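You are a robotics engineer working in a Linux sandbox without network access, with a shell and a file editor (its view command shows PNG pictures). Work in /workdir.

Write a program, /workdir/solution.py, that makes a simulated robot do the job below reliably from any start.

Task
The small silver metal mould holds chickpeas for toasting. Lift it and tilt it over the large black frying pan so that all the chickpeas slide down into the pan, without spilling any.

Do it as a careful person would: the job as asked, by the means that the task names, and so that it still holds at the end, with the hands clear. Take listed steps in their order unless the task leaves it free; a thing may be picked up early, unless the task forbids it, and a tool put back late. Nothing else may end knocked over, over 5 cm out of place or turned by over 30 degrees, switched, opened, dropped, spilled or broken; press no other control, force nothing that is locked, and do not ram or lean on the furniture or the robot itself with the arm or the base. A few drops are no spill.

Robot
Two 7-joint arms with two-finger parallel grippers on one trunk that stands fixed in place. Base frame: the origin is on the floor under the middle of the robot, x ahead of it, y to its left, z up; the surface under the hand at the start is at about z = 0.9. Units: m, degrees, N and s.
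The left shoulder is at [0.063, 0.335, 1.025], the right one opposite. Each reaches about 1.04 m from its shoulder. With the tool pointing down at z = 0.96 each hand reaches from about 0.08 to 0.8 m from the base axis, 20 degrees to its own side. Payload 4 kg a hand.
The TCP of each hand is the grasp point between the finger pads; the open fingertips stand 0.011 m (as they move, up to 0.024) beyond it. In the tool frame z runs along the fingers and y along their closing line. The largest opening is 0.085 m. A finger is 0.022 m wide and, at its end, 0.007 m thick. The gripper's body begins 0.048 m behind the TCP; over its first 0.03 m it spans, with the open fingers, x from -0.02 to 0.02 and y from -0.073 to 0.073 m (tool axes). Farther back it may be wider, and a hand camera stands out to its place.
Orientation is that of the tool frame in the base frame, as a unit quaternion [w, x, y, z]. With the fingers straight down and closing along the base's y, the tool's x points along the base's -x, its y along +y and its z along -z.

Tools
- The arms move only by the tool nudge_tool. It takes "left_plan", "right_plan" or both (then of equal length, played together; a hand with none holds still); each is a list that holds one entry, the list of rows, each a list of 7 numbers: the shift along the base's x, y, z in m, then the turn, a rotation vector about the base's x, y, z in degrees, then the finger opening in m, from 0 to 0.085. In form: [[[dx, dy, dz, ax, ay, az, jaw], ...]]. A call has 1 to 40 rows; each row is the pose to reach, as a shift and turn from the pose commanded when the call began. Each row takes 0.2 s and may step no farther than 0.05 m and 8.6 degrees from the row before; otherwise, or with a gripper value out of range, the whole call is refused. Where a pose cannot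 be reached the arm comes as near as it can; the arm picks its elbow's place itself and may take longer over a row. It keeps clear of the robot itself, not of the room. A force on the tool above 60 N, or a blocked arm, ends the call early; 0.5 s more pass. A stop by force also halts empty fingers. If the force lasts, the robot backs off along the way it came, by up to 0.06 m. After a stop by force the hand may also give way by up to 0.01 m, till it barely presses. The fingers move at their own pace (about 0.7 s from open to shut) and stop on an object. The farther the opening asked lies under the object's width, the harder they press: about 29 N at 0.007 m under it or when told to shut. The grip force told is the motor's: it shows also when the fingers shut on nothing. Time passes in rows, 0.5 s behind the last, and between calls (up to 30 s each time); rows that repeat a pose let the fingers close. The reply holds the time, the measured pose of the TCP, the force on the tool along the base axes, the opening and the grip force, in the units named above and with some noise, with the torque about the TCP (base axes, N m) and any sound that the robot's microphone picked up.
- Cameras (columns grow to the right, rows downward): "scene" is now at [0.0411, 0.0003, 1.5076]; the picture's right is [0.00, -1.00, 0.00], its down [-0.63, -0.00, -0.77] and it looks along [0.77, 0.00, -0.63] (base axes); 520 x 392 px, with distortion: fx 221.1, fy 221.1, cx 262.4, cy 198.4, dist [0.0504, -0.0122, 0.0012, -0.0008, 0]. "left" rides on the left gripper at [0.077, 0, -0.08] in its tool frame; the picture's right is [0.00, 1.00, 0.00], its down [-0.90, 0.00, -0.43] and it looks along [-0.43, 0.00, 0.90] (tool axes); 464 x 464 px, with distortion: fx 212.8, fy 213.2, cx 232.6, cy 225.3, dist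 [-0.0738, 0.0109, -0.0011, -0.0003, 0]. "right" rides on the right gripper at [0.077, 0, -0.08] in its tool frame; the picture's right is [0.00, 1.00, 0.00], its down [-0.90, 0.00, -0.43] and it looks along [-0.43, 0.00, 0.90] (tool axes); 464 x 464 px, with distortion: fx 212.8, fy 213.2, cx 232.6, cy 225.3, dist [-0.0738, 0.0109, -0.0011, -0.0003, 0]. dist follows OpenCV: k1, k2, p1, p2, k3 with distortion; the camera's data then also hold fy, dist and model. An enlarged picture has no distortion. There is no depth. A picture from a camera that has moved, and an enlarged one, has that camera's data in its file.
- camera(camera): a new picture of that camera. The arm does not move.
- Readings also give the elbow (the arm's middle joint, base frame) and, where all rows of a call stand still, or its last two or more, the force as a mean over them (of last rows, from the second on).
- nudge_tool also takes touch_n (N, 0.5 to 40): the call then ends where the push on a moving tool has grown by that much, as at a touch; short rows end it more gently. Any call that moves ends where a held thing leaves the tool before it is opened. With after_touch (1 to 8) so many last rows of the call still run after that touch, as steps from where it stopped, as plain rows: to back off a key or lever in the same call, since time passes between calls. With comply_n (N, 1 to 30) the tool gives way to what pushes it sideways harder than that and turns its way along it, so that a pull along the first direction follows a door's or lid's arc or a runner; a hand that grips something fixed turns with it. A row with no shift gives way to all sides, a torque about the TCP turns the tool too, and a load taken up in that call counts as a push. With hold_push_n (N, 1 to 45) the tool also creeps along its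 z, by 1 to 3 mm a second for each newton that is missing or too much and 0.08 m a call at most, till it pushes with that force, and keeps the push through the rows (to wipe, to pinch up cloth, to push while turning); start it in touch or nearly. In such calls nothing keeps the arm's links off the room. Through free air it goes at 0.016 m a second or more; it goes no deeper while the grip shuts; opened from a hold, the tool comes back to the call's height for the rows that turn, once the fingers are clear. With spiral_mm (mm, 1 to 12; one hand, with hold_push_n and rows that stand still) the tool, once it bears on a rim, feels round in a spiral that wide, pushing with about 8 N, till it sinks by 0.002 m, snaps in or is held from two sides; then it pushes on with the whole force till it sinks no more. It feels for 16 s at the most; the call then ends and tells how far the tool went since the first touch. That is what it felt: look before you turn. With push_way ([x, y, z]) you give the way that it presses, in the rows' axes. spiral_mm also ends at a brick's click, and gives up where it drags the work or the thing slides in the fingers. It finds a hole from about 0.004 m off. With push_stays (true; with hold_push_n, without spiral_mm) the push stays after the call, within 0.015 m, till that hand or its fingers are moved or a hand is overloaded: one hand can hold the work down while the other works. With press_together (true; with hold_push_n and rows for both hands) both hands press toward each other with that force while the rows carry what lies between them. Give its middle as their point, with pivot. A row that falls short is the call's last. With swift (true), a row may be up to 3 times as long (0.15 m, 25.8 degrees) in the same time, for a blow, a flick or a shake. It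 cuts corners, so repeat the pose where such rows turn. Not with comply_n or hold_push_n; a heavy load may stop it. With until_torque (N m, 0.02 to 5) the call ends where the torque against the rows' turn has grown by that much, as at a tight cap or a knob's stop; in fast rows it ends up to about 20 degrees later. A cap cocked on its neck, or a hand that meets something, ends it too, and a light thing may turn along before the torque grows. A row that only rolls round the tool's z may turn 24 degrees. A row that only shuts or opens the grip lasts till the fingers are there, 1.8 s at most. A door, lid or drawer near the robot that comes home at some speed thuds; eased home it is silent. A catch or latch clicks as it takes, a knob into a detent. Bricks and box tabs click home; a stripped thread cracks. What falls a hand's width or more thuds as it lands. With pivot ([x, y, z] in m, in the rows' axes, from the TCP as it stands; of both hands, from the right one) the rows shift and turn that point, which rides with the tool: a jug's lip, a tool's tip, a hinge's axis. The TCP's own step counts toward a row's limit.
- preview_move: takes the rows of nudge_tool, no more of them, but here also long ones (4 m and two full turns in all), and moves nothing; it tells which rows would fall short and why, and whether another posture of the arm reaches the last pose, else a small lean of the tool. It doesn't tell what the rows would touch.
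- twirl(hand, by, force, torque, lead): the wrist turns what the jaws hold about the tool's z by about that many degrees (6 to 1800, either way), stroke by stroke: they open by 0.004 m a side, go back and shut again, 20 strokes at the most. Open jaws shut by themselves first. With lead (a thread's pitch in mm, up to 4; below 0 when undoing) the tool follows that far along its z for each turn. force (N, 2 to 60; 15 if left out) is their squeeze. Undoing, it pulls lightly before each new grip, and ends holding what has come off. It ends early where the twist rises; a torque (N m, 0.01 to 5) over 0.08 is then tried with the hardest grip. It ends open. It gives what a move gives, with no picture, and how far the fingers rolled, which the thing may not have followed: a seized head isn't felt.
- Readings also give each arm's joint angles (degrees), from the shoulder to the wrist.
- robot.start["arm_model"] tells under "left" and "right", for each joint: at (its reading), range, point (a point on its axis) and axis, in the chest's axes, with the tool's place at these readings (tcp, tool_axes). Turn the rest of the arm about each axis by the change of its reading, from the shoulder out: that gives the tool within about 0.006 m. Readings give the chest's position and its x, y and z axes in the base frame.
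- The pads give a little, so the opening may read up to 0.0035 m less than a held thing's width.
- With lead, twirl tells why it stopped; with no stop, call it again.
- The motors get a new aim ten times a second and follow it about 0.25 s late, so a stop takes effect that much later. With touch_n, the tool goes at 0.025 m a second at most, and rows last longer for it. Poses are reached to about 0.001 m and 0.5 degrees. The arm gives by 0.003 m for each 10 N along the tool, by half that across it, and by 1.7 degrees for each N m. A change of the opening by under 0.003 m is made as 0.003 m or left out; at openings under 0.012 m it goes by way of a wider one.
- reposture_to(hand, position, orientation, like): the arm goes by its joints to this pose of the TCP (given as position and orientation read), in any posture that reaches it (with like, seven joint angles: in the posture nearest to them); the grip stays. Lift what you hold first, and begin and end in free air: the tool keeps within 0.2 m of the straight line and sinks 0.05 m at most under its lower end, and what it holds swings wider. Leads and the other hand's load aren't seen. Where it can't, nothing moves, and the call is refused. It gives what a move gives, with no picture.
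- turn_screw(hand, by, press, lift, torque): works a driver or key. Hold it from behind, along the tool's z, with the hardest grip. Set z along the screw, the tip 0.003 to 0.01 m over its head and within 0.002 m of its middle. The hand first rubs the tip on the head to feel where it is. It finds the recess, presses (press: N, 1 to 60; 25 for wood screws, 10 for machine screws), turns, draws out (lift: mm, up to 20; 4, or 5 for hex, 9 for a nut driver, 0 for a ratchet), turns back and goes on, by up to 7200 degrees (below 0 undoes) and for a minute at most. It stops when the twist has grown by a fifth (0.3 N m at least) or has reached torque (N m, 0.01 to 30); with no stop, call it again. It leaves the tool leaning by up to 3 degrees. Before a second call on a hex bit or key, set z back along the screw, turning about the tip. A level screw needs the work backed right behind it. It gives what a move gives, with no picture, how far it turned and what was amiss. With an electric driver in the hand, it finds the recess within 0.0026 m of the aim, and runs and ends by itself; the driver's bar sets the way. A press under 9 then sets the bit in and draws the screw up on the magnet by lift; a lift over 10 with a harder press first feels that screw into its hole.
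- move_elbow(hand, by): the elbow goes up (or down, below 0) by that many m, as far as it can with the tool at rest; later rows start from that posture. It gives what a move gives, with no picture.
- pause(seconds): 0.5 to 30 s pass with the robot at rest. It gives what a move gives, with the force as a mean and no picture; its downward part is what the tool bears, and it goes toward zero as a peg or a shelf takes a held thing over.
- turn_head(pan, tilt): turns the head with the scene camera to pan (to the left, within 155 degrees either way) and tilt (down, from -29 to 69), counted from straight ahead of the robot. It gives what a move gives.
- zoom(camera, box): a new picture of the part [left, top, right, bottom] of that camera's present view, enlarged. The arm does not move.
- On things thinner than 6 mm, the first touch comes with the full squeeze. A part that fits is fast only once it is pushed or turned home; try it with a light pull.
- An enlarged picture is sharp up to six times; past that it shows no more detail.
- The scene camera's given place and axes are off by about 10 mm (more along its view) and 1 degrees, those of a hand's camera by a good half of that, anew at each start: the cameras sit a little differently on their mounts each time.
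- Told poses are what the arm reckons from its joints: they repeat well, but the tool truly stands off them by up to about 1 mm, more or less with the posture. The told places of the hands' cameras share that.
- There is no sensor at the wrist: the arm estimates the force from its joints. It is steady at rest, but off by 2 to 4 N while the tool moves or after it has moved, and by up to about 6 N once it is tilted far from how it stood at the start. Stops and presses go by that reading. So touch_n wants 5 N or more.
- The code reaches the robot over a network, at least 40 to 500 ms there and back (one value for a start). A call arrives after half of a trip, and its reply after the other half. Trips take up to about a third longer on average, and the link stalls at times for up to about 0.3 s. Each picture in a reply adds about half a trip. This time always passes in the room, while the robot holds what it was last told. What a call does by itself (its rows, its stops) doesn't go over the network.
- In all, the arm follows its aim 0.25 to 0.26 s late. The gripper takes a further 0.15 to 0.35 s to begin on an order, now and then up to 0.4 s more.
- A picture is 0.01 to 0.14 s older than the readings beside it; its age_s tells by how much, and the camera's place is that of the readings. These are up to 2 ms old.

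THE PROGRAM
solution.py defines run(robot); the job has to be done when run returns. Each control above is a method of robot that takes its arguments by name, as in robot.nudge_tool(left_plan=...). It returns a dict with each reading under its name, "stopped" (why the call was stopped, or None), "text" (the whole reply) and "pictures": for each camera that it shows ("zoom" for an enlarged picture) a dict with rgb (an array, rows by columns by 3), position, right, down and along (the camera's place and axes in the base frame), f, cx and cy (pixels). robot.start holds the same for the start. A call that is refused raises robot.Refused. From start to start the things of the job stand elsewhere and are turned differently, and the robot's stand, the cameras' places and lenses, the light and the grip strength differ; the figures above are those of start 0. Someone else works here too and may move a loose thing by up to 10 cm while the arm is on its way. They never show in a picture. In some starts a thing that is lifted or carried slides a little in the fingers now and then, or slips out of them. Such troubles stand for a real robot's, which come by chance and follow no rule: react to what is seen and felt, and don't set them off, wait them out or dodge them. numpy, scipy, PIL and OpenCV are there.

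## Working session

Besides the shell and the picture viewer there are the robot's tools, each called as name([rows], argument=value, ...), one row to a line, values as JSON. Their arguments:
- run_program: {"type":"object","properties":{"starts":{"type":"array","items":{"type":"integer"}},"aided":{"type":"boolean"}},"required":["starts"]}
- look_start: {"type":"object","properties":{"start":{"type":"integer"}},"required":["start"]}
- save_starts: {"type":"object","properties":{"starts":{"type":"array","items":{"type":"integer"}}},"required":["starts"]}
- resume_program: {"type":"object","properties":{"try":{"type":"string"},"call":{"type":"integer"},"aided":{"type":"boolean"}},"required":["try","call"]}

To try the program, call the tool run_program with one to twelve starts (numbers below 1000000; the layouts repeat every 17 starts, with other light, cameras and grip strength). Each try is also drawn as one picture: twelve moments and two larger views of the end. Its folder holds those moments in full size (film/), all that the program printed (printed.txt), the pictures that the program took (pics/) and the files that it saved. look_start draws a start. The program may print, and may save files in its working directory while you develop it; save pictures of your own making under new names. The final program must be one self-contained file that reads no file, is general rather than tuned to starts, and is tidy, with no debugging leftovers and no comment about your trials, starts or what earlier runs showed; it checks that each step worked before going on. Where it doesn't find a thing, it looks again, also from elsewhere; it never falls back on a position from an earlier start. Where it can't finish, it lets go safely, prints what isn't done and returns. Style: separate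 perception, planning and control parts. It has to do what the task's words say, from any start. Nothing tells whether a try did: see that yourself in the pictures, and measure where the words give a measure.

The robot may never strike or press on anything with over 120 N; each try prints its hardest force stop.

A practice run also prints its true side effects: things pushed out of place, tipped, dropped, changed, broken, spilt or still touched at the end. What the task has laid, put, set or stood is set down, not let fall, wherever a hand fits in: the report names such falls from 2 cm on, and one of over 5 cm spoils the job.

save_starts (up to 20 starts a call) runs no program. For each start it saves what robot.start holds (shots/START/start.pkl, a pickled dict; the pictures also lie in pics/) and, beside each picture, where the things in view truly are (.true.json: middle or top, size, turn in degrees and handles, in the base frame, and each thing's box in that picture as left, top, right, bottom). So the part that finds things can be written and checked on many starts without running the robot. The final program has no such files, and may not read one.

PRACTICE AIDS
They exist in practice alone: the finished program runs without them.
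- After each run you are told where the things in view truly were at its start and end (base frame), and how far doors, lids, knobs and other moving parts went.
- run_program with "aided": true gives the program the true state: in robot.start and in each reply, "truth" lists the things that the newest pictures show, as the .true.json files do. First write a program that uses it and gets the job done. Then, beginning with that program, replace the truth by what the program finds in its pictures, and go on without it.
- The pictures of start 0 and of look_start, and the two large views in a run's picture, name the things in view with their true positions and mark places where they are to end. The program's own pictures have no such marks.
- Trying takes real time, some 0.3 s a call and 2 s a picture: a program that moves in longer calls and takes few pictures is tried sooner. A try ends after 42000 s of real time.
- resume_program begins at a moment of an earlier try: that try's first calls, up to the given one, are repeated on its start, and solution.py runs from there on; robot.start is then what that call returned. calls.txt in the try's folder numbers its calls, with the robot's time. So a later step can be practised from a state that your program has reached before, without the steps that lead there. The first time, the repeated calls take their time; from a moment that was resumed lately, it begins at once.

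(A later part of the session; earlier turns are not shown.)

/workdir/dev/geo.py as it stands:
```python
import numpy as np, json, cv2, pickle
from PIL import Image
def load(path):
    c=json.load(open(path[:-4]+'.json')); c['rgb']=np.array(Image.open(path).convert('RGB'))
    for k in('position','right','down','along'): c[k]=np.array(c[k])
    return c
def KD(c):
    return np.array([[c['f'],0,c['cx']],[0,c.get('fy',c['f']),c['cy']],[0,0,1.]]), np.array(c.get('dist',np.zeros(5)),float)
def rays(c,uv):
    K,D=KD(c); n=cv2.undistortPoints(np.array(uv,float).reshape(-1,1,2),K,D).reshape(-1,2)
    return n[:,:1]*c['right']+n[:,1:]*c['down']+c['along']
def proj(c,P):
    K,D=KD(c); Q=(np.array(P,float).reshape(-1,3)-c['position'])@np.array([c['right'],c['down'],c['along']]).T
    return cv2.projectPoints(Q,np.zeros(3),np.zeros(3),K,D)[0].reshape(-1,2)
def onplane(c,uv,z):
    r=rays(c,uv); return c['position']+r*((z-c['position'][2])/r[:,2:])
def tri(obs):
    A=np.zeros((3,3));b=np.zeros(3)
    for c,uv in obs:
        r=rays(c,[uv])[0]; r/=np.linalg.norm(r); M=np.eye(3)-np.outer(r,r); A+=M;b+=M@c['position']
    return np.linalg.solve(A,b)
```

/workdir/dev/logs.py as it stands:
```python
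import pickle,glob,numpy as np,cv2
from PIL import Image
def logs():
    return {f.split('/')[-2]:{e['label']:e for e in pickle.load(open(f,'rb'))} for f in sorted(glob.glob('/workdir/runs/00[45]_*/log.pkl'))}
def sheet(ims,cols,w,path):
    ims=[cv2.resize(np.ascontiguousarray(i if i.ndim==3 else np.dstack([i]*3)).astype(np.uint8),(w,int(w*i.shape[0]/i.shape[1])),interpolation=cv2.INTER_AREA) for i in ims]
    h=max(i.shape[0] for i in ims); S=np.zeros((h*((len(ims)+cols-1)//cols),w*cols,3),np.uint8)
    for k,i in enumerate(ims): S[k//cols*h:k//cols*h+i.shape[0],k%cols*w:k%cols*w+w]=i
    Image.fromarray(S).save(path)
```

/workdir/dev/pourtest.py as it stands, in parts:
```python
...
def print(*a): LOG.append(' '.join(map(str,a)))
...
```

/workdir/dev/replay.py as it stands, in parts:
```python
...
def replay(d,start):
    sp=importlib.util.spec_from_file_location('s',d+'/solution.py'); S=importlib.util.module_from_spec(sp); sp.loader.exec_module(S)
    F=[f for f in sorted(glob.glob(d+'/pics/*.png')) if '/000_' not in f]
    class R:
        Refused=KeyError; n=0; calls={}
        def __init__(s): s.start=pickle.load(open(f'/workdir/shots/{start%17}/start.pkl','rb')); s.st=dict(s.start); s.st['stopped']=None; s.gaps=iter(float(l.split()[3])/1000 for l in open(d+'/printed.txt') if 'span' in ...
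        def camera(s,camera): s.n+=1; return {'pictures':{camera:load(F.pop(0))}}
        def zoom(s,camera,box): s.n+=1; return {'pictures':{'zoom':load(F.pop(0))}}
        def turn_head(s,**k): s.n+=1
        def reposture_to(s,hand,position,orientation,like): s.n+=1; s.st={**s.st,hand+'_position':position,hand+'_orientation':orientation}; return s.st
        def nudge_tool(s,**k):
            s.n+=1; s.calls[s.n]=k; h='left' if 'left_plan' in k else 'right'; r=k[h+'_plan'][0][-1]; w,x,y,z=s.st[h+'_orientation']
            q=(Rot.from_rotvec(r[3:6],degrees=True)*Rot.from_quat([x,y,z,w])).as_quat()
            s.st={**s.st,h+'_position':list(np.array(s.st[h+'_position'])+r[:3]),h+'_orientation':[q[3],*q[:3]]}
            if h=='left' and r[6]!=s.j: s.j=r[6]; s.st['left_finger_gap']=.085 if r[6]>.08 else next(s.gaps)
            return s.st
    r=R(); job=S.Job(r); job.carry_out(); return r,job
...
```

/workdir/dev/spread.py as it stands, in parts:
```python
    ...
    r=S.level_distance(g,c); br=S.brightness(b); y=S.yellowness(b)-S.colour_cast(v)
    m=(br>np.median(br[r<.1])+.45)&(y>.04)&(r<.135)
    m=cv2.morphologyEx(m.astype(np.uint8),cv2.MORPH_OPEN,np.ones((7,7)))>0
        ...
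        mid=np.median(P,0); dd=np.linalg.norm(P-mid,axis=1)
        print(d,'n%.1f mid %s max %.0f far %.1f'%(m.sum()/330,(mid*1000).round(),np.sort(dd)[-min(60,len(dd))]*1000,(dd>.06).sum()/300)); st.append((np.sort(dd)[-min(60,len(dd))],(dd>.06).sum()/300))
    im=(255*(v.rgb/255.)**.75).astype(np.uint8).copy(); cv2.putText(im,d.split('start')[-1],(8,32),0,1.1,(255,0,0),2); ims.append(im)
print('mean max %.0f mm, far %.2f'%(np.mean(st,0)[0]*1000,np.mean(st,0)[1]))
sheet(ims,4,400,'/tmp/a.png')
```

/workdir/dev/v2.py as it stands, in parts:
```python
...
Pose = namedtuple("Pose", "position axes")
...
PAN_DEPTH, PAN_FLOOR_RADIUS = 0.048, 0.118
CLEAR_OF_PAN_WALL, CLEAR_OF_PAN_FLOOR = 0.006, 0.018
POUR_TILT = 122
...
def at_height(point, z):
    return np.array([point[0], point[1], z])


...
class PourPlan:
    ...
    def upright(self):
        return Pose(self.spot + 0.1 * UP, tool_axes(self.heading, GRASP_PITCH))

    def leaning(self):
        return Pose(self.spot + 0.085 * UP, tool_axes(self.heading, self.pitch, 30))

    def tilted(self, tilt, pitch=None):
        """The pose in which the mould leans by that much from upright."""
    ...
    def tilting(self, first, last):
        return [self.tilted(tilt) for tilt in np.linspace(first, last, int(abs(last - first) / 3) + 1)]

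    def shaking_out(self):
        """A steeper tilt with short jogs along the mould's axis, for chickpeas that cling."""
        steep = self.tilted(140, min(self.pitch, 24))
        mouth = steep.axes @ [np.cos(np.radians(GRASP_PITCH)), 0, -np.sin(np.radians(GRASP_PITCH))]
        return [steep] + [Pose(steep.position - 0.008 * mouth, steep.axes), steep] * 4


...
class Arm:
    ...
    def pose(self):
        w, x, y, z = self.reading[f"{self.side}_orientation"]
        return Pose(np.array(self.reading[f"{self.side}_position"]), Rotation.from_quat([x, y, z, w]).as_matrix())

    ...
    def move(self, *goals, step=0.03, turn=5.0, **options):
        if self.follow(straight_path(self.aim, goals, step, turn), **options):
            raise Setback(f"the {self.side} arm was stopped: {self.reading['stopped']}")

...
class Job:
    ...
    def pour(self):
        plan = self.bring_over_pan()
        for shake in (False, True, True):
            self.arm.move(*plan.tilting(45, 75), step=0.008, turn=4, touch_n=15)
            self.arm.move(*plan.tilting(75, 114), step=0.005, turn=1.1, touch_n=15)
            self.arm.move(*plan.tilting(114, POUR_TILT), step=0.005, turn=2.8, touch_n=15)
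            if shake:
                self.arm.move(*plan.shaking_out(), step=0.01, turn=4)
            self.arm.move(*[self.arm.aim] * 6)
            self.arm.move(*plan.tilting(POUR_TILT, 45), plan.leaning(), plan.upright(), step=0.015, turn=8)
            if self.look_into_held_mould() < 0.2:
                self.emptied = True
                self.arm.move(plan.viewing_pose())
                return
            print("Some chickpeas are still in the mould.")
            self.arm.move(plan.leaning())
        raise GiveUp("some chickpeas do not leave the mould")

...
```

View /tmp/a.png

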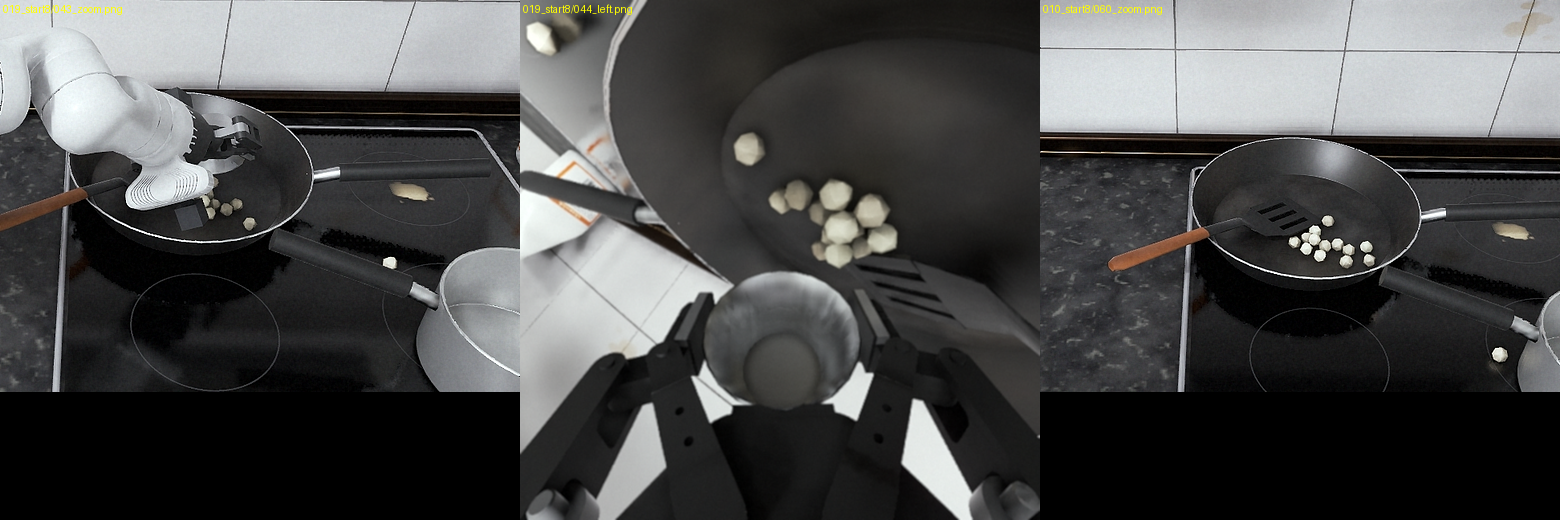

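```bash
cd /workdir && python - <<'E'
s=open('dev/v2.py').read()
s=s.replace("= 0.006, 0.018","= 0.006, 0.026")
s=s.replace('''            self.arm.move(*plan.tilting(75, 114), step=0.005, turn=1.1, touch_n=15)
            self.arm.move(*plan.tilting(114, POUR_TILT), step=0.005, turn=2.8, touch_n=15)
''','''            self.arm.move(*[plan.tilted(t) for t in (80, 85.5, 91, 96.5, 102, 107, 111.5, 115.5, 119, 122)], step=0.01, turn=8.5)
''')
s=s.replace('''self.arm.move(*plan.tilting(POUR_TILT, 45), plan.leaning(), plan.upright(), step=0.015, turn=8)''','''self.arm.move(*plan.righting(), step=0.015, turn=8)''')
s=s.replace('''    def shaking_out(self):''','''    def righting(self):
        """The way back to upright, well above the chickpeas that now lie in the pan."""
        height = self.leaning().position[2]
        return [Pose(at_height(pose.position, height), pose.axes) for pose in self.tilting(POUR_TILT, 45)[::3]] + [
            self.leaning(), self.upright()]

    def shaking_out(self):''')
open('solution.py','w').write(s); open('dev/v3.py','w').write(s)
E
cd dev && python - <<'E'
s=open('spread.py').read()
s=s.replace("m=(br>np.median(br[r<.1])+.45)&(y>.04)&(r<.135)","m=(br>np.median(br[r<.1])+.45)&(y>.04)&(r<.13)")
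s=s.replace("        print(d,","        0 and print(d,").replace("print('mean max","0 and print('mean max")
open('spread.py','w').write(s)
E
```

```text
(no output)
```

run_program(starts=[29,30,31,32,33,34,35,36,37,38,39,40])

```text
start 29: the program ran to its end; ended at 109 s after 47 calls; force stops 0; side effects: none; picture: runs/020_start29/film.png
truly, at the start (base frame, m): flan mould middle [0.366, 0.209, 0.924], turned 148.0 degrees; large frying pan middle [0.787, -0.283, 0.951], turned -98.0 degrees; oven function knob middle [0.362, -0.223, 0.8], turned to 0.0 degrees (shut 0.0, open 180.0); dishwasher delay button middle [0.338, 0.176, 0.783], slid to -0.0 (shut 0.0, open 0.002); dishwasher half load button middle [0.338, 0.139, 0.783], slid to -0.0 (shut 0.0, open 0.002); oven temperature knob middle [0.362, -0.293, 0.8], turned to 0.0 degrees (shut 0.0, open 275.0); dishwasher start button middle [0.338, 0.041, 0.783], slid to -0.0 (shut 0.0, open 0.002)
truly, at the end (base frame, m): flan mould middle [0.37, 0.212, 0.924], turned 147.0 degrees; large frying pan middle [0.787, -0.283, 0.951], turned -98.0 degrees; sponge middle [0.41, -0.75, 0.916]; saucepan middle [0.551, -0.402, 0.967], turned 75.0 degrees; tongs arm middle [0.826, 0.439, 0.996], turned to 0.2 degrees (shut 0.0, open 18.0); dishwasher quick button middle [0.338, 0.373, 0.783], slid to -0.0 (shut 0.0, open 0.002); dishwasher intensive button middle [0.338, 0.405, 0.783], slid to -0.0 (shut 0.0, open 0.002); kitchen tongs middle [0.854, 0.432, 1.02], turned 167.0 degrees; front right ring knob middle [0.362, -0.58, 0.8], turned to 0.0 degrees (shut 0.0, open 240.0); dishwasher auto button middle [0.338, 0.437, 0.783], slid to -0.0 (shut 0.0, open 0.002); back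 right ring knob middle [0.362, -0.511, 0.8], turned to 0.0 degrees (shut 0.0, open 240.0); dishwasher eco button middle [0.338, 0.469, 0.783], slid to -0.0 (shut 0.0, open 0.002); microwave door middle [0.528, -0.934, 1.051], turned to 0.0 degrees (shut 0.0, open 100.0); nylon scraper middle [0.841, 0.509, 1.011], turned 73.0 degrees; dishwasher delay button middle [0.338, 0.176, 0.783], slid to -0.0 (shut 0.0, open 0.002); wooden fork middle [0.852, 0.526, 1.029], turned 88.0 degrees
truly, parts that move: oven function knob turns from 0 (shut) to 180 (open) degrees: 0 at the start, 0 to 0 on the way, 0 at the end; dishwasher delay button slides from 0 (shut) to 2 (open) mm: -0 at the start, -0 to -0 on the way, -0 at the end; dishwasher half load button slides from 0 (shut) to 2 (open) mm: -0 at the start, -0 to -0 on the way, -0 at the end; oven temperature knob turns from 0 (shut) to 275 (open) degrees: 0 at the start, 0 to 0 on the way, 0 at the end; dishwasher start button slides from 0 (shut) to 2 (open) mm: -0 at the start, -0 to -0 on the way, -0 at the end; front right ring knob turns from 0 (shut) to 240 (open) degrees: 0 at the start, 0 to 0 on the way, 0 at the end; back right ring knob turns from 0 (shut) to 240 (open) degrees: 0 at the start, 0 to 0 on the way, 0 at the end; microwave door turns from 0 (shut) to 100 (open) degrees: 0 at the start, 0 to 0 on the way, 0 at the end
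The fingers span 66.0 mm of the mould.
The fingers span 75.7 mm of the mould.
debug 20.5 0.00
The mould is empty and the chickpeas lie in the pan.

start 30: the program ran to its end; ended at 123 s after 52 calls; force stops 0; side effects: none; picture: runs/020_start30/film.png
truly, at the start (base frame, m): flan mould middle [0.362, 0.253, 0.924], turned 85.0 degrees; large frying pan middle [0.787, -0.333, 0.951], turned -98.0 degrees; dishwasher delay button middle [0.338, 0.126, 0.783], slid to -0.0 (shut 0.0, open 0.002); dishwasher half load button middle [0.338, 0.089, 0.783], slid to -0.0 (shut 0.0, open 0.002); oven function knob middle [0.362, -0.273, 0.8], turned to 0.0 degrees (shut 0.0, open 180.0); dishwasher start button middle [0.338, -0.009, 0.783], slid to -0.0 (shut 0.0, open 0.002)
truly, at the end (base frame, m): flan mould middle [0.361, 0.252, 0.924], turned 88.0 degrees; large frying pan middle [0.787, -0.333, 0.951], turned -98.0 degrees; saucepan middle [0.551, -0.452, 0.967], turned 75.0 degrees; sponge middle [0.41, -0.8, 0.916]; tongs arm middle [0.826, 0.389, 0.996], turned to 0.2 degrees (shut 0.0, open 18.0); kitchen tongs middle [0.854, 0.382, 1.02], turned 167.0 degrees; dishwasher quick button middle [0.338, 0.323, 0.783], slid to -0.0 (shut 0.0, open 0.002); dishwasher intensive button middle [0.338, 0.355, 0.783], slid to -0.0 (shut 0.0, open 0.002); nylon scraper middle [0.841, 0.459, 1.011], turned 73.0 degrees; dishwasher eco button middle [0.338, 0.419, 0.783], slid to -0.0 (shut 0.0, open 0.002); back right ring knob middle [0.362, -0.561, 0.8], turned to 0.0 degrees (shut 0.0, open 240.0); front right ring knob middle [0.362, -0.63, 0.8], turned to 0.0 degrees (shut 0.0, open 240.0); wooden fork middle [0.852, 0.476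, 1.029], turned 88.0 degrees; dishwasher power button middle [0.338, 0.463, 0.783], slid to -0.0 (shut 0.0, open 0.002); back left ring knob middle [0.362, -0.492, 0.8], turned to 0.0 degrees (shut 0.0, open 240.0); plastic cooking spoon middle [0.875, 0.487, 1.047], turned 101.0 degrees
truly, parts that move: dishwasher delay button slides from 0 (shut) to 2 (open) mm: -0 at the start, -0 to -0 on the way, -0 at the end; dishwasher half load button slides from 0 (shut) to 2 (open) mm: -0 at the start, -0 to -0 on the way, -0 at the end; oven function knob turns from 0 (shut) to 180 (open) degrees: 0 at the start, 0 to 0 on the way, 0 at the end; dishwasher start button slides from 0 (shut) to 2 (open) mm: -0 at the start, -0 to -0 on the way, -0 at the end; back right ring knob turns from 0 (shut) to 240 (open) degrees: 0 at the start, 0 to 0 on the way, 0 at the end; front right ring knob turns from 0 (shut) to 240 (open) degrees: 0 at the start, 0 to 0 on the way, 0 at the end; back left ring knob turns from 0 (shut) to 240 (open) degrees: 0 at the start, 0 to 0 on the way, 0 at the end; front left ring knob turns from 0 (shut) to 240 (open) degrees: 0 at the start, 0 to 0 on the way, 0 at the end
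The fingers span 66.0 mm of the mould.
The fingers span 75.7 mm of the mould.
Setback: the hand's camera does not see the pan where it was expected.
debug 25.4 0.00
The mould is empty and the chickpeas lie in the pan.

start 31: the program ran to its end; ended at 148 s after 69 calls; force stops 0; side effects: none; picture: runs/020_start31/film.png
truly, at the start (base frame, m): flan mould middle [0.646, 0.161, 0.924], turned -115.0 degrees; large frying pan middle [0.837, -0.333, 0.951], turned -98.0 degrees; oven function knob middle [0.412, -0.273, 0.8], turned to 0.0 degrees (shut 0.0, open 180.0); oven temperature knob middle [0.412, -0.343, 0.8], turned to 0.0 degrees (shut 0.0, open 275.0)
truly, at the end (base frame, m): flan mould middle [0.646, 0.16, 0.924], turned 95.0 degrees; large frying pan middle [0.837, -0.333, 0.951], turned -98.0 degrees; dishwasher quick button middle [0.388, 0.323, 0.783], slid to -0.0 (shut 0.0, open 0.002); dishwasher intensive button middle [0.388, 0.355, 0.783], slid to -0.0 (shut 0.0, open 0.002); dishwasher auto button middle [0.388, 0.387, 0.783], slid to -0.0 (shut 0.0, open 0.002); dishwasher eco button middle [0.388, 0.419, 0.783], slid to -0.0 (shut 0.0, open 0.002); dishwasher power button middle [0.388, 0.463, 0.783], slid to -0.0 (shut 0.0, open 0.002); saucepan middle [0.601, -0.452, 0.967], turned 75.0 degrees; tongs arm middle [0.876, 0.389, 0.996], turned to 0.2 degrees (shut 0.0, open 18.0); back right ring knob middle [0.412, -0.561, 0.8], turned to 0.0 degrees (shut 0.0, open 240.0); sponge middle [0.46, -0.8, 0.916]; back left ring knob middle [0.412, -0.492, 0.8], turned to 0.0 degrees (shut 0.0, open 240.0); dishwasher delay button middle [0.388, 0.126, 0.783], slid to -0.0 (shut 0.0, open 0.002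); front right ring knob middle [0.412, -0.63, 0.8], turned to 0.0 degrees (shut 0.0, open 240.0); kitchen tongs middle [0.904, 0.382, 1.02], turned 167.0 degrees; front left ring knob middle [0.412, -0.423, 0.8], turned to 0.0 degrees (shut 0.0, open 240.0)
truly, parts that move: oven function knob turns from 0 (shut) to 180 (open) degrees: 0 at the start, 0 to 0 on the way, 0 at the end; oven temperature knob turns from 0 (shut) to 275 (open) degrees: 0 at the start, 0 to 0 on the way, 0 at the end; back right ring knob turns from 0 (shut) to 240 (open) degrees: 0 at the start, 0 to 0 on the way, 0 at the end; back left ring knob turns from 0 (shut) to 240 (open) degrees: 0 at the start, 0 to 0 on the way, 0 at the end; front right ring knob turns from 0 (shut) to 240 (open) degrees: 0 at the start, 0 to 0 on the way, 0 at the end; front left ring knob turns from 0 (shut) to 240 (open) degrees: 0 at the start, 0 to 0 on the way, 0 at the end; dishwasher quick button slides from 0 (shut) to 2 (open) mm: -0 at the start, -0 to -0 on the way, -0 at the end; dishwasher intensive button slides from 0 (shut) to 2 (open) mm: -0 at the start, -0 to -0 on the way, -0 at the end
The fingers span 67.3 mm of the mould.
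The fingers span 75.2 mm of the mould.
Setback: the mould has left the fingers.
Setback: the mould is not where it was expected.
The fingers span 75.2 mm of the mould.
debug 23.2 0.00
The mould is empty and the chickpeas lie in the pan.

start 32: the program ran to its end; ended at 101 s after 47 calls; force stops 0; side effects: none; picture: runs/020_start32/film.png
truly, at the start (base frame, m): flan mould middle [0.689, 0.301, 0.924], turned -13.0 degrees; large frying pan middle [0.787, -0.283, 0.951], turned -98.0 degrees; oven function knob middle [0.362, -0.223, 0.8], turned to 0.0 degrees (shut 0.0, open 180.0); dishwasher power button middle [0.338, 0.513, 0.783], slid to -0.0 (shut 0.0, open 0.002); dishwasher start button middle [0.338, 0.041, 0.783], slid to -0.0 (shut 0.0, open 0.002)
truly, at the end (base frame, m): flan mould middle [0.691, 0.301, 0.924], turned -12.0 degrees; large frying pan middle [0.787, -0.283, 0.951], turned -98.0 degrees; sponge middle [0.41, -0.75, 0.916]; saucepan middle [0.551, -0.402, 0.967], turned 75.0 degrees; dishwasher quick button middle [0.338, 0.373, 0.783], slid to -0.0 (shut 0.0, open 0.002); tongs arm middle [0.826, 0.439, 0.996], turned to 0.2 degrees (shut 0.0, open 18.0); microwave door middle [0.528, -0.934, 1.051], turned to 0.0 degrees (shut 0.0, open 100.0); dishwasher auto button middle [0.338, 0.437, 0.783], slid to -0.0 (shut 0.0, open 0.002); front right ring knob middle [0.362, -0.58, 0.8], turned to 0.0 degrees (shut 0.0, open 240.0); kitchen tongs middle [0.854, 0.432, 1.02], turned 167.0 degrees; dishwasher eco button middle [0.338, 0.469, 0.783], slid to -0.0 (shut 0.0, open 0.002); back right ring knob middle [0.362, -0.511, 0.8], turned to 0.0 degrees (shut 0.0, open 240.0); dishwasher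 delay button middle [0.338, 0.176, 0.783], slid to -0.0 (shut 0.0, open 0.002); nylon scraper middle [0.841, 0.509, 1.011], turned 73.0 degrees; dishwasher power button middle [0.338, 0.513, 0.783], slid to -0.0 (shut 0.0, open 0.002); hood light button middle [0.65, -0.521, 1.506], slid to -0.0 (shut 0.0, open 0.002)
truly, parts that move: oven function knob turns from 0 (shut) to 180 (open) degrees: 0 at the start, 0 to 0 on the way, 0 at the end; dishwasher power button slides from 0 (shut) to 2 (open) mm: -0 at the start, -0 to -0 on the way, -0 at the end; dishwasher start button slides from 0 (shut) to 2 (open) mm: -0 at the start, -0 to -0 on the way, -0 at the end; microwave door turns from 0 (shut) to 100 (open) degrees: 0 at the start, 0 to 0 on the way, 0 at the end; front right ring knob turns from 0 (shut) to 240 (open) degrees: 0 at the start, 0 to 0 on the way, 0 at the end; back right ring knob turns from 0 (shut) to 240 (open) degrees: 0 at the start, 0 to 0 on the way, 0 at the end; hood light button slides from 0 (shut) to 2 (open) mm: -0 at the start, -0 to -0 on the way, -0 at the end; back left ring knob turns from 0 (shut) to 240 (open) degrees: 0 at the start, 0 to 0 on the way, 0 at the end
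The fingers span 74.3 mm of the mould.
The fingers span 75.2 mm of the mould.
debug 20.7 0.00
The mould is empty and the chickpeas lie in the pan.

start 33: the program ran to its end; ended at 137 s after 78 calls; force stops 0; side effects: flanera tipped; picture: runs/020_start33/film.png
truly, at the start (base frame, m): flan mould middle [0.659, 0.317, 0.924], turned -168.0 degrees; large frying pan middle [0.837, -0.283, 0.951], turned -98.0 degrees; oven function knob middle [0.412, -0.223, 0.8], turned to 0.0 degrees (shut 0.0, open 180.0); dishwasher power button middle [0.388, 0.513, 0.783], slid to -0.0 (shut 0.0, open 0.002); oven temperature knob middle [0.412, -0.293, 0.8], turned to 0.0 degrees (shut 0.0, open 275.0)
truly, at the end (base frame, m): flan mould middle [0.774, 0.295, 0.929], turned 95.0 degrees; large frying pan middle [0.837, -0.283, 0.951], turned -98.0 degrees; sponge middle [0.46, -0.75, 0.916]; saucepan middle [0.601, -0.402, 0.967], turned 75.0 degrees; front right ring knob middle [0.412, -0.58, 0.8], turned to 0.0 degrees (shut 0.0, open 240.0); dishwasher power button middle [0.388, 0.513, 0.783], slid to -0.0 (shut 0.0, open 0.002); back right ring knob middle [0.412, -0.511, 0.8], turned to 0.0 degrees (shut 0.0, open 240.0); dishwasher eco button middle [0.388, 0.469, 0.783], slid to -0.0 (shut 0.0, open 0.002); dishwasher auto button middle [0.388, 0.437, 0.783], slid to -0.0 (shut 0.0, open 0.002); dishwasher intensive button middle [0.388, 0.405, 0.783], slid to -0.0 (shut 0.0, open 0.002); back left ring knob middle [0.412, -0.442, 0.8], turned to 0.0 degrees (shut 0.0, open 240.0); dishwasher quick button middle [0.388, 0.373, 0.783], slid to -0.0 (shut 0.0, open 0.002)
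truly, parts that move: oven function knob turns from 0 (shut) to 180 (open) degrees: 0 at the start, 0 to 0 on the way, 0 at the end; dishwasher power button slides from 0 (shut) to 2 (open) mm: -0 at the start, -0 to -0 on the way, -0 at the end; oven temperature knob turns from 0 (shut) to 275 (open) degrees: 0 at the start, 0 to 0 on the way, 0 at the end; front right ring knob turns from 0 (shut) to 240 (open) degrees: 0 at the start, 0 to 0 on the way, 0 at the end; back right ring knob turns from 0 (shut) to 240 (open) degrees: 0 at the start, 0 to 0 on the way, 0 at the end; back left ring knob turns from 0 (shut) to 240 (open) degrees: 0 at the start, 0 to 0 on the way, 0 at the end; dishwasher eco button slides from 0 (shut) to 2 (open) mm: -0 at the start, -0 to -0 on the way, -0 at the end; dishwasher quick button slides from 0 (shut) to 2 (open) mm: -0 at the start, -0 to -0 on the way, -0 at the end
The fingers span 72.8 mm of the mould.
The fingers span 65.6 mm of the mould.
The fingers span 75.6 mm of the mould.
Setback: the mould has left the fingers.
Setback: the hand's camera does not see the mould.
Could not go on: the mould is not to be seen standing on the counter.
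Could not go on: the left arm falls short of its pose.
Not done: the mould has not been seen standing in its place again.
debug 23.9 0.00
The mould is empty and the chickpeas lie in the pan.

start 34: the program ran to its end; ended at 92 s after 47 calls; force stops 0; side effects: none; picture: runs/020_start34/film.png
truly, at the start (base frame, m): flan mould middle [0.452, 0.338, 0.924], turned -121.0 degrees; large frying pan middle [0.837, -0.283, 0.951], turned -98.0 degrees; dishwasher delay button middle [0.388, 0.176, 0.783], slid to -0.0 (shut 0.0, open 0.002); dishwasher half load button middle [0.388, 0.139, 0.783], slid to -0.0 (shut 0.0, open 0.002); oven function knob middle [0.412, -0.223, 0.8], turned to 0.0 degrees (shut 0.0, open 180.0); dishwasher start button middle [0.388, 0.041, 0.783], slid to -0.0 (shut 0.0, open 0.002)
truly, at the end (base frame, m): flan mould middle [0.451, 0.339, 0.924], turned -111.0 degrees; large frying pan middle [0.837, -0.283, 0.951], turned -98.0 degrees; sponge middle [0.46, -0.75, 0.916]; dishwasher quick button middle [0.388, 0.373, 0.783], slid to -0.0 (shut 0.0, open 0.002); dishwasher intensive button middle [0.388, 0.405, 0.783], slid to -0.0 (shut 0.0, open 0.002); dishwasher auto button middle [0.388, 0.437, 0.783], slid to -0.0 (shut 0.0, open 0.002); saucepan middle [0.601, -0.402, 0.967], turned 75.0 degrees; dishwasher eco button middle [0.388, 0.469, 0.783], slid to -0.0 (shut 0.0, open 0.002); front right ring knob middle [0.412, -0.58, 0.8], turned to 0.0 degrees (shut 0.0, open 240.0); dishwasher delay button middle [0.388, 0.176, 0.783], slid to -0.0 (shut 0.0, open 0.002); dishwasher power button middle [0.388, 0.513, 0.783], slid to -0.0 (shut 0.0, open 0.002); back right ring knob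 middle [0.412, -0.511, 0.8], turned to 0.0 degrees (shut 0.0, open 240.0); dishwasher half load button middle [0.388, 0.139, 0.783], slid to -0.0 (shut 0.0, open 0.002); microwave door middle [0.578, -0.934, 1.051], turned to 0.0 degrees (shut 0.0, open 100.0); tongs arm middle [0.876, 0.439, 0.996], turned to 0.2 degrees (shut 0.0, open 18.0); back left ring knob middle [0.412, -0.442, 0.8], turned to 0.0 degrees (shut 0.0, open 240.0)
truly, parts that move: dishwasher delay button slides from 0 (shut) to 2 (open) mm: -0 at the start, -0 to -0 on the way, -0 at the end; dishwasher half load button slides from 0 (shut) to 2 (open) mm: -0 at the start, -0 to -0 on the way, -0 at the end; oven function knob turns from 0 (shut) to 180 (open) degrees: 0 at the start, 0 to 0 on the way, 0 at the end; dishwasher start button slides from 0 (shut) to 2 (open) mm: -0 at the start, -0 to -0 on the way, -0 at the end; front right ring knob turns from 0 (shut) to 240 (open) degrees: 0 at the start, 0 to 0 on the way, 0 at the end; back right ring knob turns from 0 (shut) to 240 (open) degrees: 0 at the start, 0 to 0 on the way, 0 at the end; microwave door turns from 0 (shut) to 100 (open) degrees: 0 at the start, 0 to 0 on the way, 0 at the end; back left ring knob turns from 0 (shut) to 240 (open) degrees: 0 at the start, 0 to 0 on the way, 0 at the end
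The fingers span 68.0 mm of the mould.
The fingers span 75.6 mm of the mould.
debug 21.3 0.00
The mould is empty and the chickpeas lie in the pan.

start 35: the program ran to its end; ended at 110 s after 50 calls; force stops 0; side effects: none; picture: runs/020_start35/film.png
truly, at the start (base frame, m): flan mould middle [0.481, 0.423, 0.924], turned 116.0 degrees; large frying pan middle [0.787, -0.233, 0.951], turned -98.0 degrees; oven function knob middle [0.362, -0.173, 0.8], turned to 0.0 degrees (shut 0.0, open 180.0); dishwasher delay button middle [0.338, 0.226, 0.783], slid to -0.0 (shut 0.0, open 0.002); dishwasher half load button middle [0.338, 0.189, 0.783], slid to -0.0 (shut 0.0, open 0.002); dishwasher quick button middle [0.338, 0.423, 0.783], slid to -0.0 (shut 0.0, open 0.002); dishwasher start button middle [0.338, 0.091, 0.783], slid to -0.0 (shut 0.0, open 0.002)
truly, at the end (base frame, m): flan mould middle [0.478, 0.426, 0.924], turned 142.0 degrees; large frying pan middle [0.787, -0.233, 0.951], turned -98.0 degrees; sponge middle [0.41, -0.7, 0.916]; microwave door middle [0.528, -0.884, 1.051], turned to 0.0 degrees (shut 0.0, open 100.0); saucepan middle [0.551, -0.352, 0.967], turned 75.0 degrees; dishwasher quick button middle [0.338, 0.423, 0.783], slid to -0.0 (shut 0.0, open 0.002); tongs arm middle [0.826, 0.489, 0.996], turned to 0.2 degrees (shut 0.0, open 18.0); dishwasher delay button middle [0.338, 0.226, 0.783], slid to -0.0 (shut 0.0, open 0.002); dishwasher intensive button middle [0.338, 0.455, 0.783], slid to -0.0 (shut 0.0, open 0.002); front right ring knob middle [0.362, -0.53, 0.8], turned to 0.0 degrees (shut 0.0, open 240.0); kitchen tongs middle [0.854, 0.482, 1.02], turned 167.0 degrees; dishwasher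 half load button middle [0.338, 0.189, 0.783], slid to -0.0 (shut 0.0, open 0.002); dishwasher auto button middle [0.338, 0.487, 0.783], slid to -0.0 (shut 0.0, open 0.002); dishwasher eco button middle [0.338, 0.519, 0.783], slid to -0.0 (shut 0.0, open 0.002); back right ring knob middle [0.362, -0.461, 0.8], turned to 0.0 degrees (shut 0.0, open 240.0); hood light button middle [0.65, -0.471, 1.506], slid to -0.0 (shut 0.0, open 0.002)
truly, parts that move: oven function knob turns from 0 (shut) to 180 (open) degrees: 0 at the start, 0 to 0 on the way, 0 at the end; dishwasher delay button slides from 0 (shut) to 2 (open) mm: -0 at the start, -0 to -0 on the way, -0 at the end; dishwasher half load button slides from 0 (shut) to 2 (open) mm: -0 at the start, -0 to -0 on the way, -0 at the end; dishwasher quick button slides from 0 (shut) to 2 (open) mm: -0 at the start, -0 to -0 on the way, -0 at the end; dishwasher start button slides from 0 (shut) to 2 (open) mm: -0 at the start, -0 to -0 on the way, -0 at the end; microwave door turns from 0 (shut) to 100 (open) degrees: 0 at the start, 0 to 0 on the way, 0 at the end; front right ring knob turns from 0 (shut) to 240 (open) degrees: 0 at the start, 0 to 0 on the way, 0 at the end; back right ring knob turns from 0 (shut) to 240 (open) degrees: 0 at the start, 0 to 0 on the way, 0 at the end
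The fingers span 72.8 mm of the mould.
The fingers span 66.0 mm of the mould.
The fingers span 75.6 mm of the mould.
debug 22.6 0.00
The mould is empty and the chickpeas lie in the pan.

start 36: the program ran to its end; ended at 138 s after 77 calls; force stops 0; side effects: flanera tipped; picture: runs/020_start36/film.png
truly, at the start (base frame, m): flan mould middle [0.526, 0.39, 0.924], turned -162.0 degrees; large frying pan middle [0.787, -0.283, 0.951], turned -98.0 degrees; oven function knob middle [0.362, -0.223, 0.8], turned to 0.0 degrees (shut 0.0, open 180.0); dishwasher delay button middle [0.338, 0.176, 0.783], slid to -0.0 (shut 0.0, open 0.002); dishwasher half load button middle [0.338, 0.139, 0.783], slid to -0.0 (shut 0.0, open 0.002); oven temperature knob middle [0.362, -0.293, 0.8], turned to 0.0 degrees (shut 0.0, open 275.0); dishwasher start button middle [0.338, 0.041, 0.783], slid to -0.0 (shut 0.0, open 0.002)
truly, at the end (base frame, m): flan mould middle [0.64, 0.203, 0.929], turned -82.0 degrees; large frying pan middle [0.787, -0.283, 0.951], turned -98.0 degrees; sponge middle [0.41, -0.75, 0.916]; saucepan middle [0.551, -0.402, 0.967], turned 75.0 degrees; tongs arm middle [0.826, 0.439, 0.996], turned to 0.2 degrees (shut 0.0, open 18.0); dishwasher quick button middle [0.338, 0.373, 0.783], slid to -0.0 (shut 0.0, open 0.002); kitchen tongs middle [0.854, 0.432, 1.02], turned 167.0 degrees; dishwasher intensive button middle [0.338, 0.405, 0.783], slid to -0.0 (shut 0.0, open 0.002); front right ring knob middle [0.362, -0.58, 0.8], turned to 0.0 degrees (shut 0.0, open 240.0); dishwasher auto button middle [0.338, 0.437, 0.783], slid to -0.0 (shut 0.0, open 0.002); back right ring knob middle [0.362, -0.511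, 0.8], turned to 0.0 degrees (shut 0.0, open 240.0); microwave door middle [0.528, -0.934, 1.051], turned to 0.0 degrees (shut 0.0, open 100.0); dishwasher eco button middle [0.338, 0.469, 0.783], slid to -0.0 (shut 0.0, open 0.002); nylon scraper middle [0.841, 0.509, 1.011], turned 73.0 degrees; dishwasher delay button middle [0.338, 0.176, 0.783], slid to -0.0 (shut 0.0, open 0.002); wooden fork middle [0.852, 0.526, 1.029], turned 88.0 degrees
truly, parts that move: oven function knob turns from 0 (shut) to 180 (open) degrees: 0 at the start, 0 to 0 on the way, 0 at the end; dishwasher delay button slides from 0 (shut) to 2 (open) mm: -0 at the start, -0 to -0 on the way, -0 at the end; dishwasher half load button slides from 0 (shut) to 2 (open) mm: -0 at the start, -0 to -0 on the way, -0 at the end; oven temperature knob turns from 0 (shut) to 275 (open) degrees: 0 at the start, 0 to 0 on the way, 0 at the end; dishwasher start button slides from 0 (shut) to 2 (open) mm: -0 at the start, -0 to -0 on the way, -0 at the end; front right ring knob turns from 0 (shut) to 240 (open) degrees: 0 at the start, 0 to 0 on the way, 0 at the end; back right ring knob turns from 0 (shut) to 240 (open) degrees: 0 at the start, 0 to 0 on the way, 0 at the end; microwave door turns from 0 (shut) to 100 (open) degrees: 0 at the start, 0 to 0 on the way, 0 at the end
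The fingers span 65.6 mm of the mould.
The fingers span 75.7 mm of the mould.
Setback: the mould has left the fingers.
Setback: the hand's camera does not see the mould.
Could not go on: the mould is not to be seen standing on the counter.
Not done: the mould has not been seen standing in its place again.
debug 19.7 0.29
The mould is empty and the chickpeas lie in the pan.

start 37: the program ran to its end; ended at 98 s after 50 calls; force stops 0; side effects: none; picture: runs/020_start37/film.png
truly, at the start (base frame, m): flan mould middle [0.44, 0.217, 0.924], turned -99.0 degrees; large frying pan middle [0.837, -0.283, 0.951], turned -98.0 degrees; oven function knob middle [0.412, -0.223, 0.8], turned to 0.0 degrees (shut 0.0, open 180.0); oven temperature knob middle [0.412, -0.293, 0.8], turned to 0.0 degrees (shut 0.0, open 275.0)
truly, at the end (base frame, m): flan mould middle [0.44, 0.216, 0.924], turned -99.0 degrees; large frying pan middle [0.837, -0.283, 0.951], turned -98.0 degrees; sponge middle [0.46, -0.75, 0.916]; dishwasher quick button middle [0.388, 0.373, 0.783], slid to -0.0 (shut 0.0, open 0.002); dishwasher intensive button middle [0.388, 0.405, 0.783], slid to -0.0 (shut 0.0, open 0.002); dishwasher auto button middle [0.388, 0.437, 0.783], slid to -0.0 (shut 0.0, open 0.002); dishwasher eco button middle [0.388, 0.469, 0.783], slid to -0.0 (shut 0.0, open 0.002); saucepan middle [0.601, -0.402, 0.967], turned 75.0 degrees; dishwasher delay button middle [0.388, 0.176, 0.783], slid to -0.0 (shut 0.0, open 0.002); dishwasher power button middle [0.388, 0.513, 0.783], slid to -0.0 (shut 0.0, open 0.002); front right ring knob middle [0.412, -0.58, 0.8], turned to 0.0 degrees (shut 0.0, open 240.0); back right ring knob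 middle [0.412, -0.511, 0.8], turned to 0.0 degrees (shut 0.0, open 240.0); dishwasher half load button middle [0.388, 0.139, 0.783], slid to -0.0 (shut 0.0, open 0.002); tongs arm middle [0.876, 0.439, 0.996], turned to 0.2 degrees (shut 0.0, open 18.0); back left ring knob middle [0.412, -0.442, 0.8], turned to 0.0 degrees (shut 0.0, open 240.0)
truly, parts that move: oven function knob turns from 0 (shut) to 180 (open) degrees: 0 at the start, 0 to 0 on the way, 0 at the end; oven temperature knob turns from 0 (shut) to 275 (open) degrees: 0 at the start, 0 to 0 on the way, 0 at the end; front right ring knob turns from 0 (shut) to 240 (open) degrees: 0 at the start, 0 to 0 on the way, 0 at the end; back right ring knob turns from 0 (shut) to 240 (open) degrees: 0 at the start, 0 to 0 on the way, 0 at the end; back left ring knob turns from 0 (shut) to 240 (open) degrees: 0 at the start, 0 to 0 on the way, 0 at the end; dishwasher quick button slides from 0 (shut) to 2 (open) mm: -0 at the start, -0 to -0 on the way, -0 at the end; dishwasher intensive button slides from 0 (shut) to 2 (open) mm: -0 at the start, -0 to -0 on the way, -0 at the end; dishwasher auto button slides from 0 (shut) to 2 (open) mm: -0 at the start, -0 to -0 on the way, -0 at the end
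The fingers span 73.3 mm of the mould.
The fingers span 65.5 mm of the mould.
The fingers span 75.6 mm of the mould.
debug 20.2 0.24
The mould is empty and the chickpeas lie in the pan.

start 38: the program ran to its end; ended at 95 s after 50 calls; force stops 0; side effects: none; picture: runs/020_start38/film.png
truly, at the start (base frame, m): flan mould middle [0.492, -0.028, 0.924], turned -156.0 degrees; large frying pan middle [0.787, -0.333, 0.951], turned -98.0 degrees; saucepan middle [0.551, -0.452, 0.967], turned 75.0 degrees; oven function knob middle [0.362, -0.273, 0.8], turned to 0.0 degrees (shut 0.0, open 180.0); oven temperature knob middle [0.362, -0.343, 0.8], turned to 0.0 degrees (shut 0.0, open 275.0); dishwasher half load button middle [0.338, 0.089, 0.783], slid to -0.0 (shut 0.0, open 0.002); front left ring knob middle [0.362, -0.423, 0.8], turned to 0.0 degrees (shut 0.0, open 240.0); dishwasher delay button middle [0.338, 0.126, 0.783], slid to -0.0 (shut 0.0, open 0.002); dishwasher start button middle [0.338, -0.009, 0.783], slid to -0.0 (shut 0.0, open 0.002)
truly, at the end (base frame, m): flan mould middle [0.492, -0.024, 0.924], turned -140.0 degrees; large frying pan middle [0.787, -0.333, 0.951], turned -98.0 degrees; saucepan middle [0.551, -0.452, 0.967], turned 75.0 degrees; tongs arm middle [0.826, 0.389, 0.996], turned to 0.2 degrees (shut 0.0, open 18.0); kitchen tongs middle [0.854, 0.382, 1.02], turned 167.0 degrees; dishwasher quick button middle [0.338, 0.323, 0.783], slid to -0.0 (shut 0.0, open 0.002); dishwasher intensive button middle [0.338, 0.355, 0.783], slid to -0.0 (shut 0.0, open 0.002); dishwasher auto button middle [0.338, 0.387, 0.783], slid to -0.0 (shut 0.0, open 0.002); nylon scraper middle [0.841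, 0.459, 1.011], turned 73.0 degrees; dishwasher eco button middle [0.338, 0.419, 0.783], slid to -0.0 (shut 0.0, open 0.002); sponge middle [0.41, -0.8, 0.916]; wooden fork middle [0.852, 0.476, 1.029], turned 88.0 degrees; back right ring knob middle [0.362, -0.561, 0.8], turned to 0.0 degrees (shut 0.0, open 240.0); back left ring knob middle [0.362, -0.492, 0.8], turned to 0.0 degrees (shut 0.0, open 240.0); dishwasher power button middle [0.338, 0.463, 0.783], slid to -0.0 (shut 0.0, open 0.002); front right ring knob middle [0.362, -0.63, 0.8], turned to 0.0 degrees (shut 0.0, open 240.0)
truly, parts that move: oven function knob turns from 0 (shut) to 180 (open) degrees: 0 at the start, 0 to 0 on the way, 0 at the end; oven temperature knob turns from 0 (shut) to 275 (open) degrees: 0 at the start, 0 to 0 on the way, 0 at the end; dishwasher half load button slides from 0 (shut) to 2 (open) mm: -0 at the start, -0 to -0 on the way, -0 at the end; front left ring knob turns from 0 (shut) to 240 (open) degrees: 0 at the start, 0 to 0 on the way, 0 at the end; dishwasher delay button slides from 0 (shut) to 2 (open) mm: -0 at the start, -0 to -0 on the way, -0 at the end; dishwasher start button slides from 0 (shut) to 2 (open) mm: -0 at the start, -0 to -0 on the way, -0 at the end; back right ring knob turns from 0 (shut) to 240 (open) degrees: 0 at the start, 0 to 0 on the way, 0 at the end; back left ring knob turns from 0 (shut) to 240 (open) degrees: 0 at the start, 0 to 0 on the way, 0 at the end
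The fingers span 74.8 mm of the mould.
The fingers span 71.6 mm of the mould.
The fingers span 75.6 mm of the mould.
debug 22.6 0.00
The mould is empty and the chickpeas lie in the pan.

start 39: the program ran to its end; ended at 112 s after 47 calls; force stops 0; side effects: none; picture: runs/020_start39/film.png
truly, at the start (base frame, m): flan mould middle [0.497, 0.347, 0.924], turned 130.0 degrees; large frying pan middle [0.787, -0.283, 0.951], turned -98.0 degrees; dishwasher delay button middle [0.338, 0.176, 0.783], slid to -0.0 (shut 0.0, open 0.002); dishwasher half load button middle [0.338, 0.139, 0.783], slid to -0.0 (shut 0.0, open 0.002); oven function knob middle [0.362, -0.223, 0.8], turned to 0.0 degrees (shut 0.0, open 180.0); dishwasher start button middle [0.338, 0.041, 0.783], slid to -0.0 (shut 0.0, open 0.002)
truly, at the end (base frame, m): flan mould middle [0.497, 0.347, 0.924], turned 123.0 degrees; large frying pan middle [0.787, -0.283, 0.951], turned -98.0 degrees; sponge middle [0.41, -0.75, 0.916]; saucepan middle [0.551, -0.402, 0.967], turned 75.0 degrees; tongs arm middle [0.826, 0.439, 0.996], turned to 0.2 degrees (shut 0.0, open 18.0); dishwasher quick button middle [0.338, 0.373, 0.783], slid to -0.0 (shut 0.0, open 0.002); dishwasher intensive button middle [0.338, 0.405, 0.783], slid to -0.0 (shut 0.0, open 0.002); microwave door middle [0.528, -0.934, 1.051], turned to 0.0 degrees (shut 0.0, open 100.0); kitchen tongs middle [0.854, 0.432, 1.02], turned 167.0 degrees; front right ring knob middle [0.362, -0.58, 0.8], turned to 0.0 degrees (shut 0.0, open 240.0); dishwasher auto button middle [0.338, 0.437, 0.783], slid to -0.0 (shut 0.0, open 0.002); back right ring knob middle [0.362, -0.511, 0.8], turned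 to 0.0 degrees (shut 0.0, open 240.0); dishwasher eco button middle [0.338, 0.469, 0.783], slid to -0.0 (shut 0.0, open 0.002); nylon scraper middle [0.841, 0.509, 1.011], turned 73.0 degrees; wooden fork middle [0.852, 0.526, 1.029], turned 88.0 degrees; dishwasher power button middle [0.338, 0.513, 0.783], slid to -0.0 (shut 0.0, open 0.002)
truly, parts that move: dishwasher delay button slides from 0 (shut) to 2 (open) mm: -0 at the start, -0 to -0 on the way, -0 at the end; dishwasher half load button slides from 0 (shut) to 2 (open) mm: -0 at the start, -0 to -0 on the way, -0 at the end; oven function knob turns from 0 (shut) to 180 (open) degrees: 0 at the start, 0 to 0 on the way, 0 at the end; dishwasher start button slides from 0 (shut) to 2 (open) mm: -0 at the start, -0 to -0 on the way, -0 at the end; microwave door turns from 0 (shut) to 100 (open) degrees: 0 at the start, 0 to 0 on the way, 0 at the end; front right ring knob turns from 0 (shut) to 240 (open) degrees: 0 at the start, 0 to 0 on the way, 0 at the end; back right ring knob turns from 0 (shut) to 240 (open) degrees: 0 at the start, 0 to 0 on the way, 0 at the end; back left ring knob turns from 0 (shut) to 240 (open) degrees: 0 at the start, 0 to 0 on the way, 0 at the end
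The fingers span 65.5 mm of the mould.
The fingers span 75.7 mm of the mould.
debug 22.5 0.00
The mould is empty and the chickpeas lie in the pan.

start 40: the program ran to its end; ended at 91 s after 44 calls; force stops 0; side effects: none; picture: runs/020_start40/film.png
truly, at the start (base frame, m): flan mould middle [0.579, 0.17, 0.924], turned 20.0 degrees; large frying pan middle [0.737, -0.283, 0.951], turned -98.0 degrees; oven function knob middle [0.312, -0.223, 0.8], turned to 0.0 degrees (shut 0.0, open 180.0); saucepan middle [0.501, -0.402, 0.967], turned 75.0 degrees; dishwasher half load button middle [0.288, 0.139, 0.783], slid to -0.0 (shut 0.0, open 0.002); dishwasher delay button middle [0.288, 0.176, 0.783], slid to -0.0 (shut 0.0, open 0.002); oven temperature knob middle [0.312, -0.293, 0.8], turned to 0.0 degrees (shut 0.0, open 275.0); dishwasher start button middle [0.288, 0.041, 0.783], slid to -0.0 (shut 0.0, open 0.002)
truly, at the end (base frame, m): flan mould middle [0.576, 0.173, 0.924], turned -3.0 degrees; large frying pan middle [0.737, -0.283, 0.951], turned -98.0 degrees; sponge middle [0.36, -0.75, 0.916]; saucepan middle [0.501, -0.402, 0.967], turned 75.0 degrees; tongs arm middle [0.776, 0.439, 0.996], turned to 0.2 degrees (shut 0.0, open 18.0); kitchen tongs middle [0.804, 0.432, 1.02], turned 167.0 degrees; nylon scraper middle [0.791, 0.509, 1.011], turned 73.0 degrees; nylon serving spoon middle [0.84, 0.457, 1.044], turned -53.0 degrees; wooden fork middle [0.802, 0.526, 1.029], turned 88.0 degrees; front right ring knob middle [0.312, -0.58, 0.8], turned to 0.0 degrees (shut 0.0, open 240.0); plastic cooking spoon middle [0.825, 0.537, 1.047], turned 101.0 degrees; back right ring knob middle [0.312,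 -0.511, 0.8], turned to 0.0 degrees (shut 0.0, open 240.0); salt jar middle [0.838, 0.367, 0.959], turned -90.0 degrees; wooden spatula middle [0.864, 0.47, 1.067], turned -27.0 degrees; utensil crock middle [0.815, 0.493, 0.97], turned -90.0 degrees; dishwasher quick button middle [0.288, 0.373, 0.783], slid to -0.0 (shut 0.0, open 0.002)
truly, parts that move: oven function knob turns from 0 (shut) to 180 (open) degrees: 0 at the start, 0 to 0 on the way, 0 at the end; dishwasher half load button slides from 0 (shut) to 2 (open) mm: -0 at the start, -0 to -0 on the way, -0 at the end; dishwasher delay button slides from 0 (shut) to 2 (open) mm: -0 at the start, -0 to -0 on the way, -0 at the end; oven temperature knob turns from 0 (shut) to 275 (open) degrees: 0 at the start, 0 to 0 on the way, 0 at the end; dishwasher start button slides from 0 (shut) to 2 (open) mm: -0 at the start, -0 to -0 on the way, -0 at the end; microwave door turns from 0 (shut) to 100 (open) degrees: 0 at the start, 0 to 0 on the way, 0 at the end; dishwasher power button slides from 0 (shut) to 2 (open) mm: -0 at the start, -0 to -0 on the way, -0 at the end; dishwasher eco button slides from 0 (shut) to 2 (open) mm: -0 at the start, -0 to -0 on the way, -0 at the end
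The fingers span 75.1 mm of the mould.
debug 24.5 0.00
The mould is empty and the chickpeas lie in the pan.
```

```bash
cd /workdir/dev && python spread.py ../runs/020_start*
```

```text
(no output)
```

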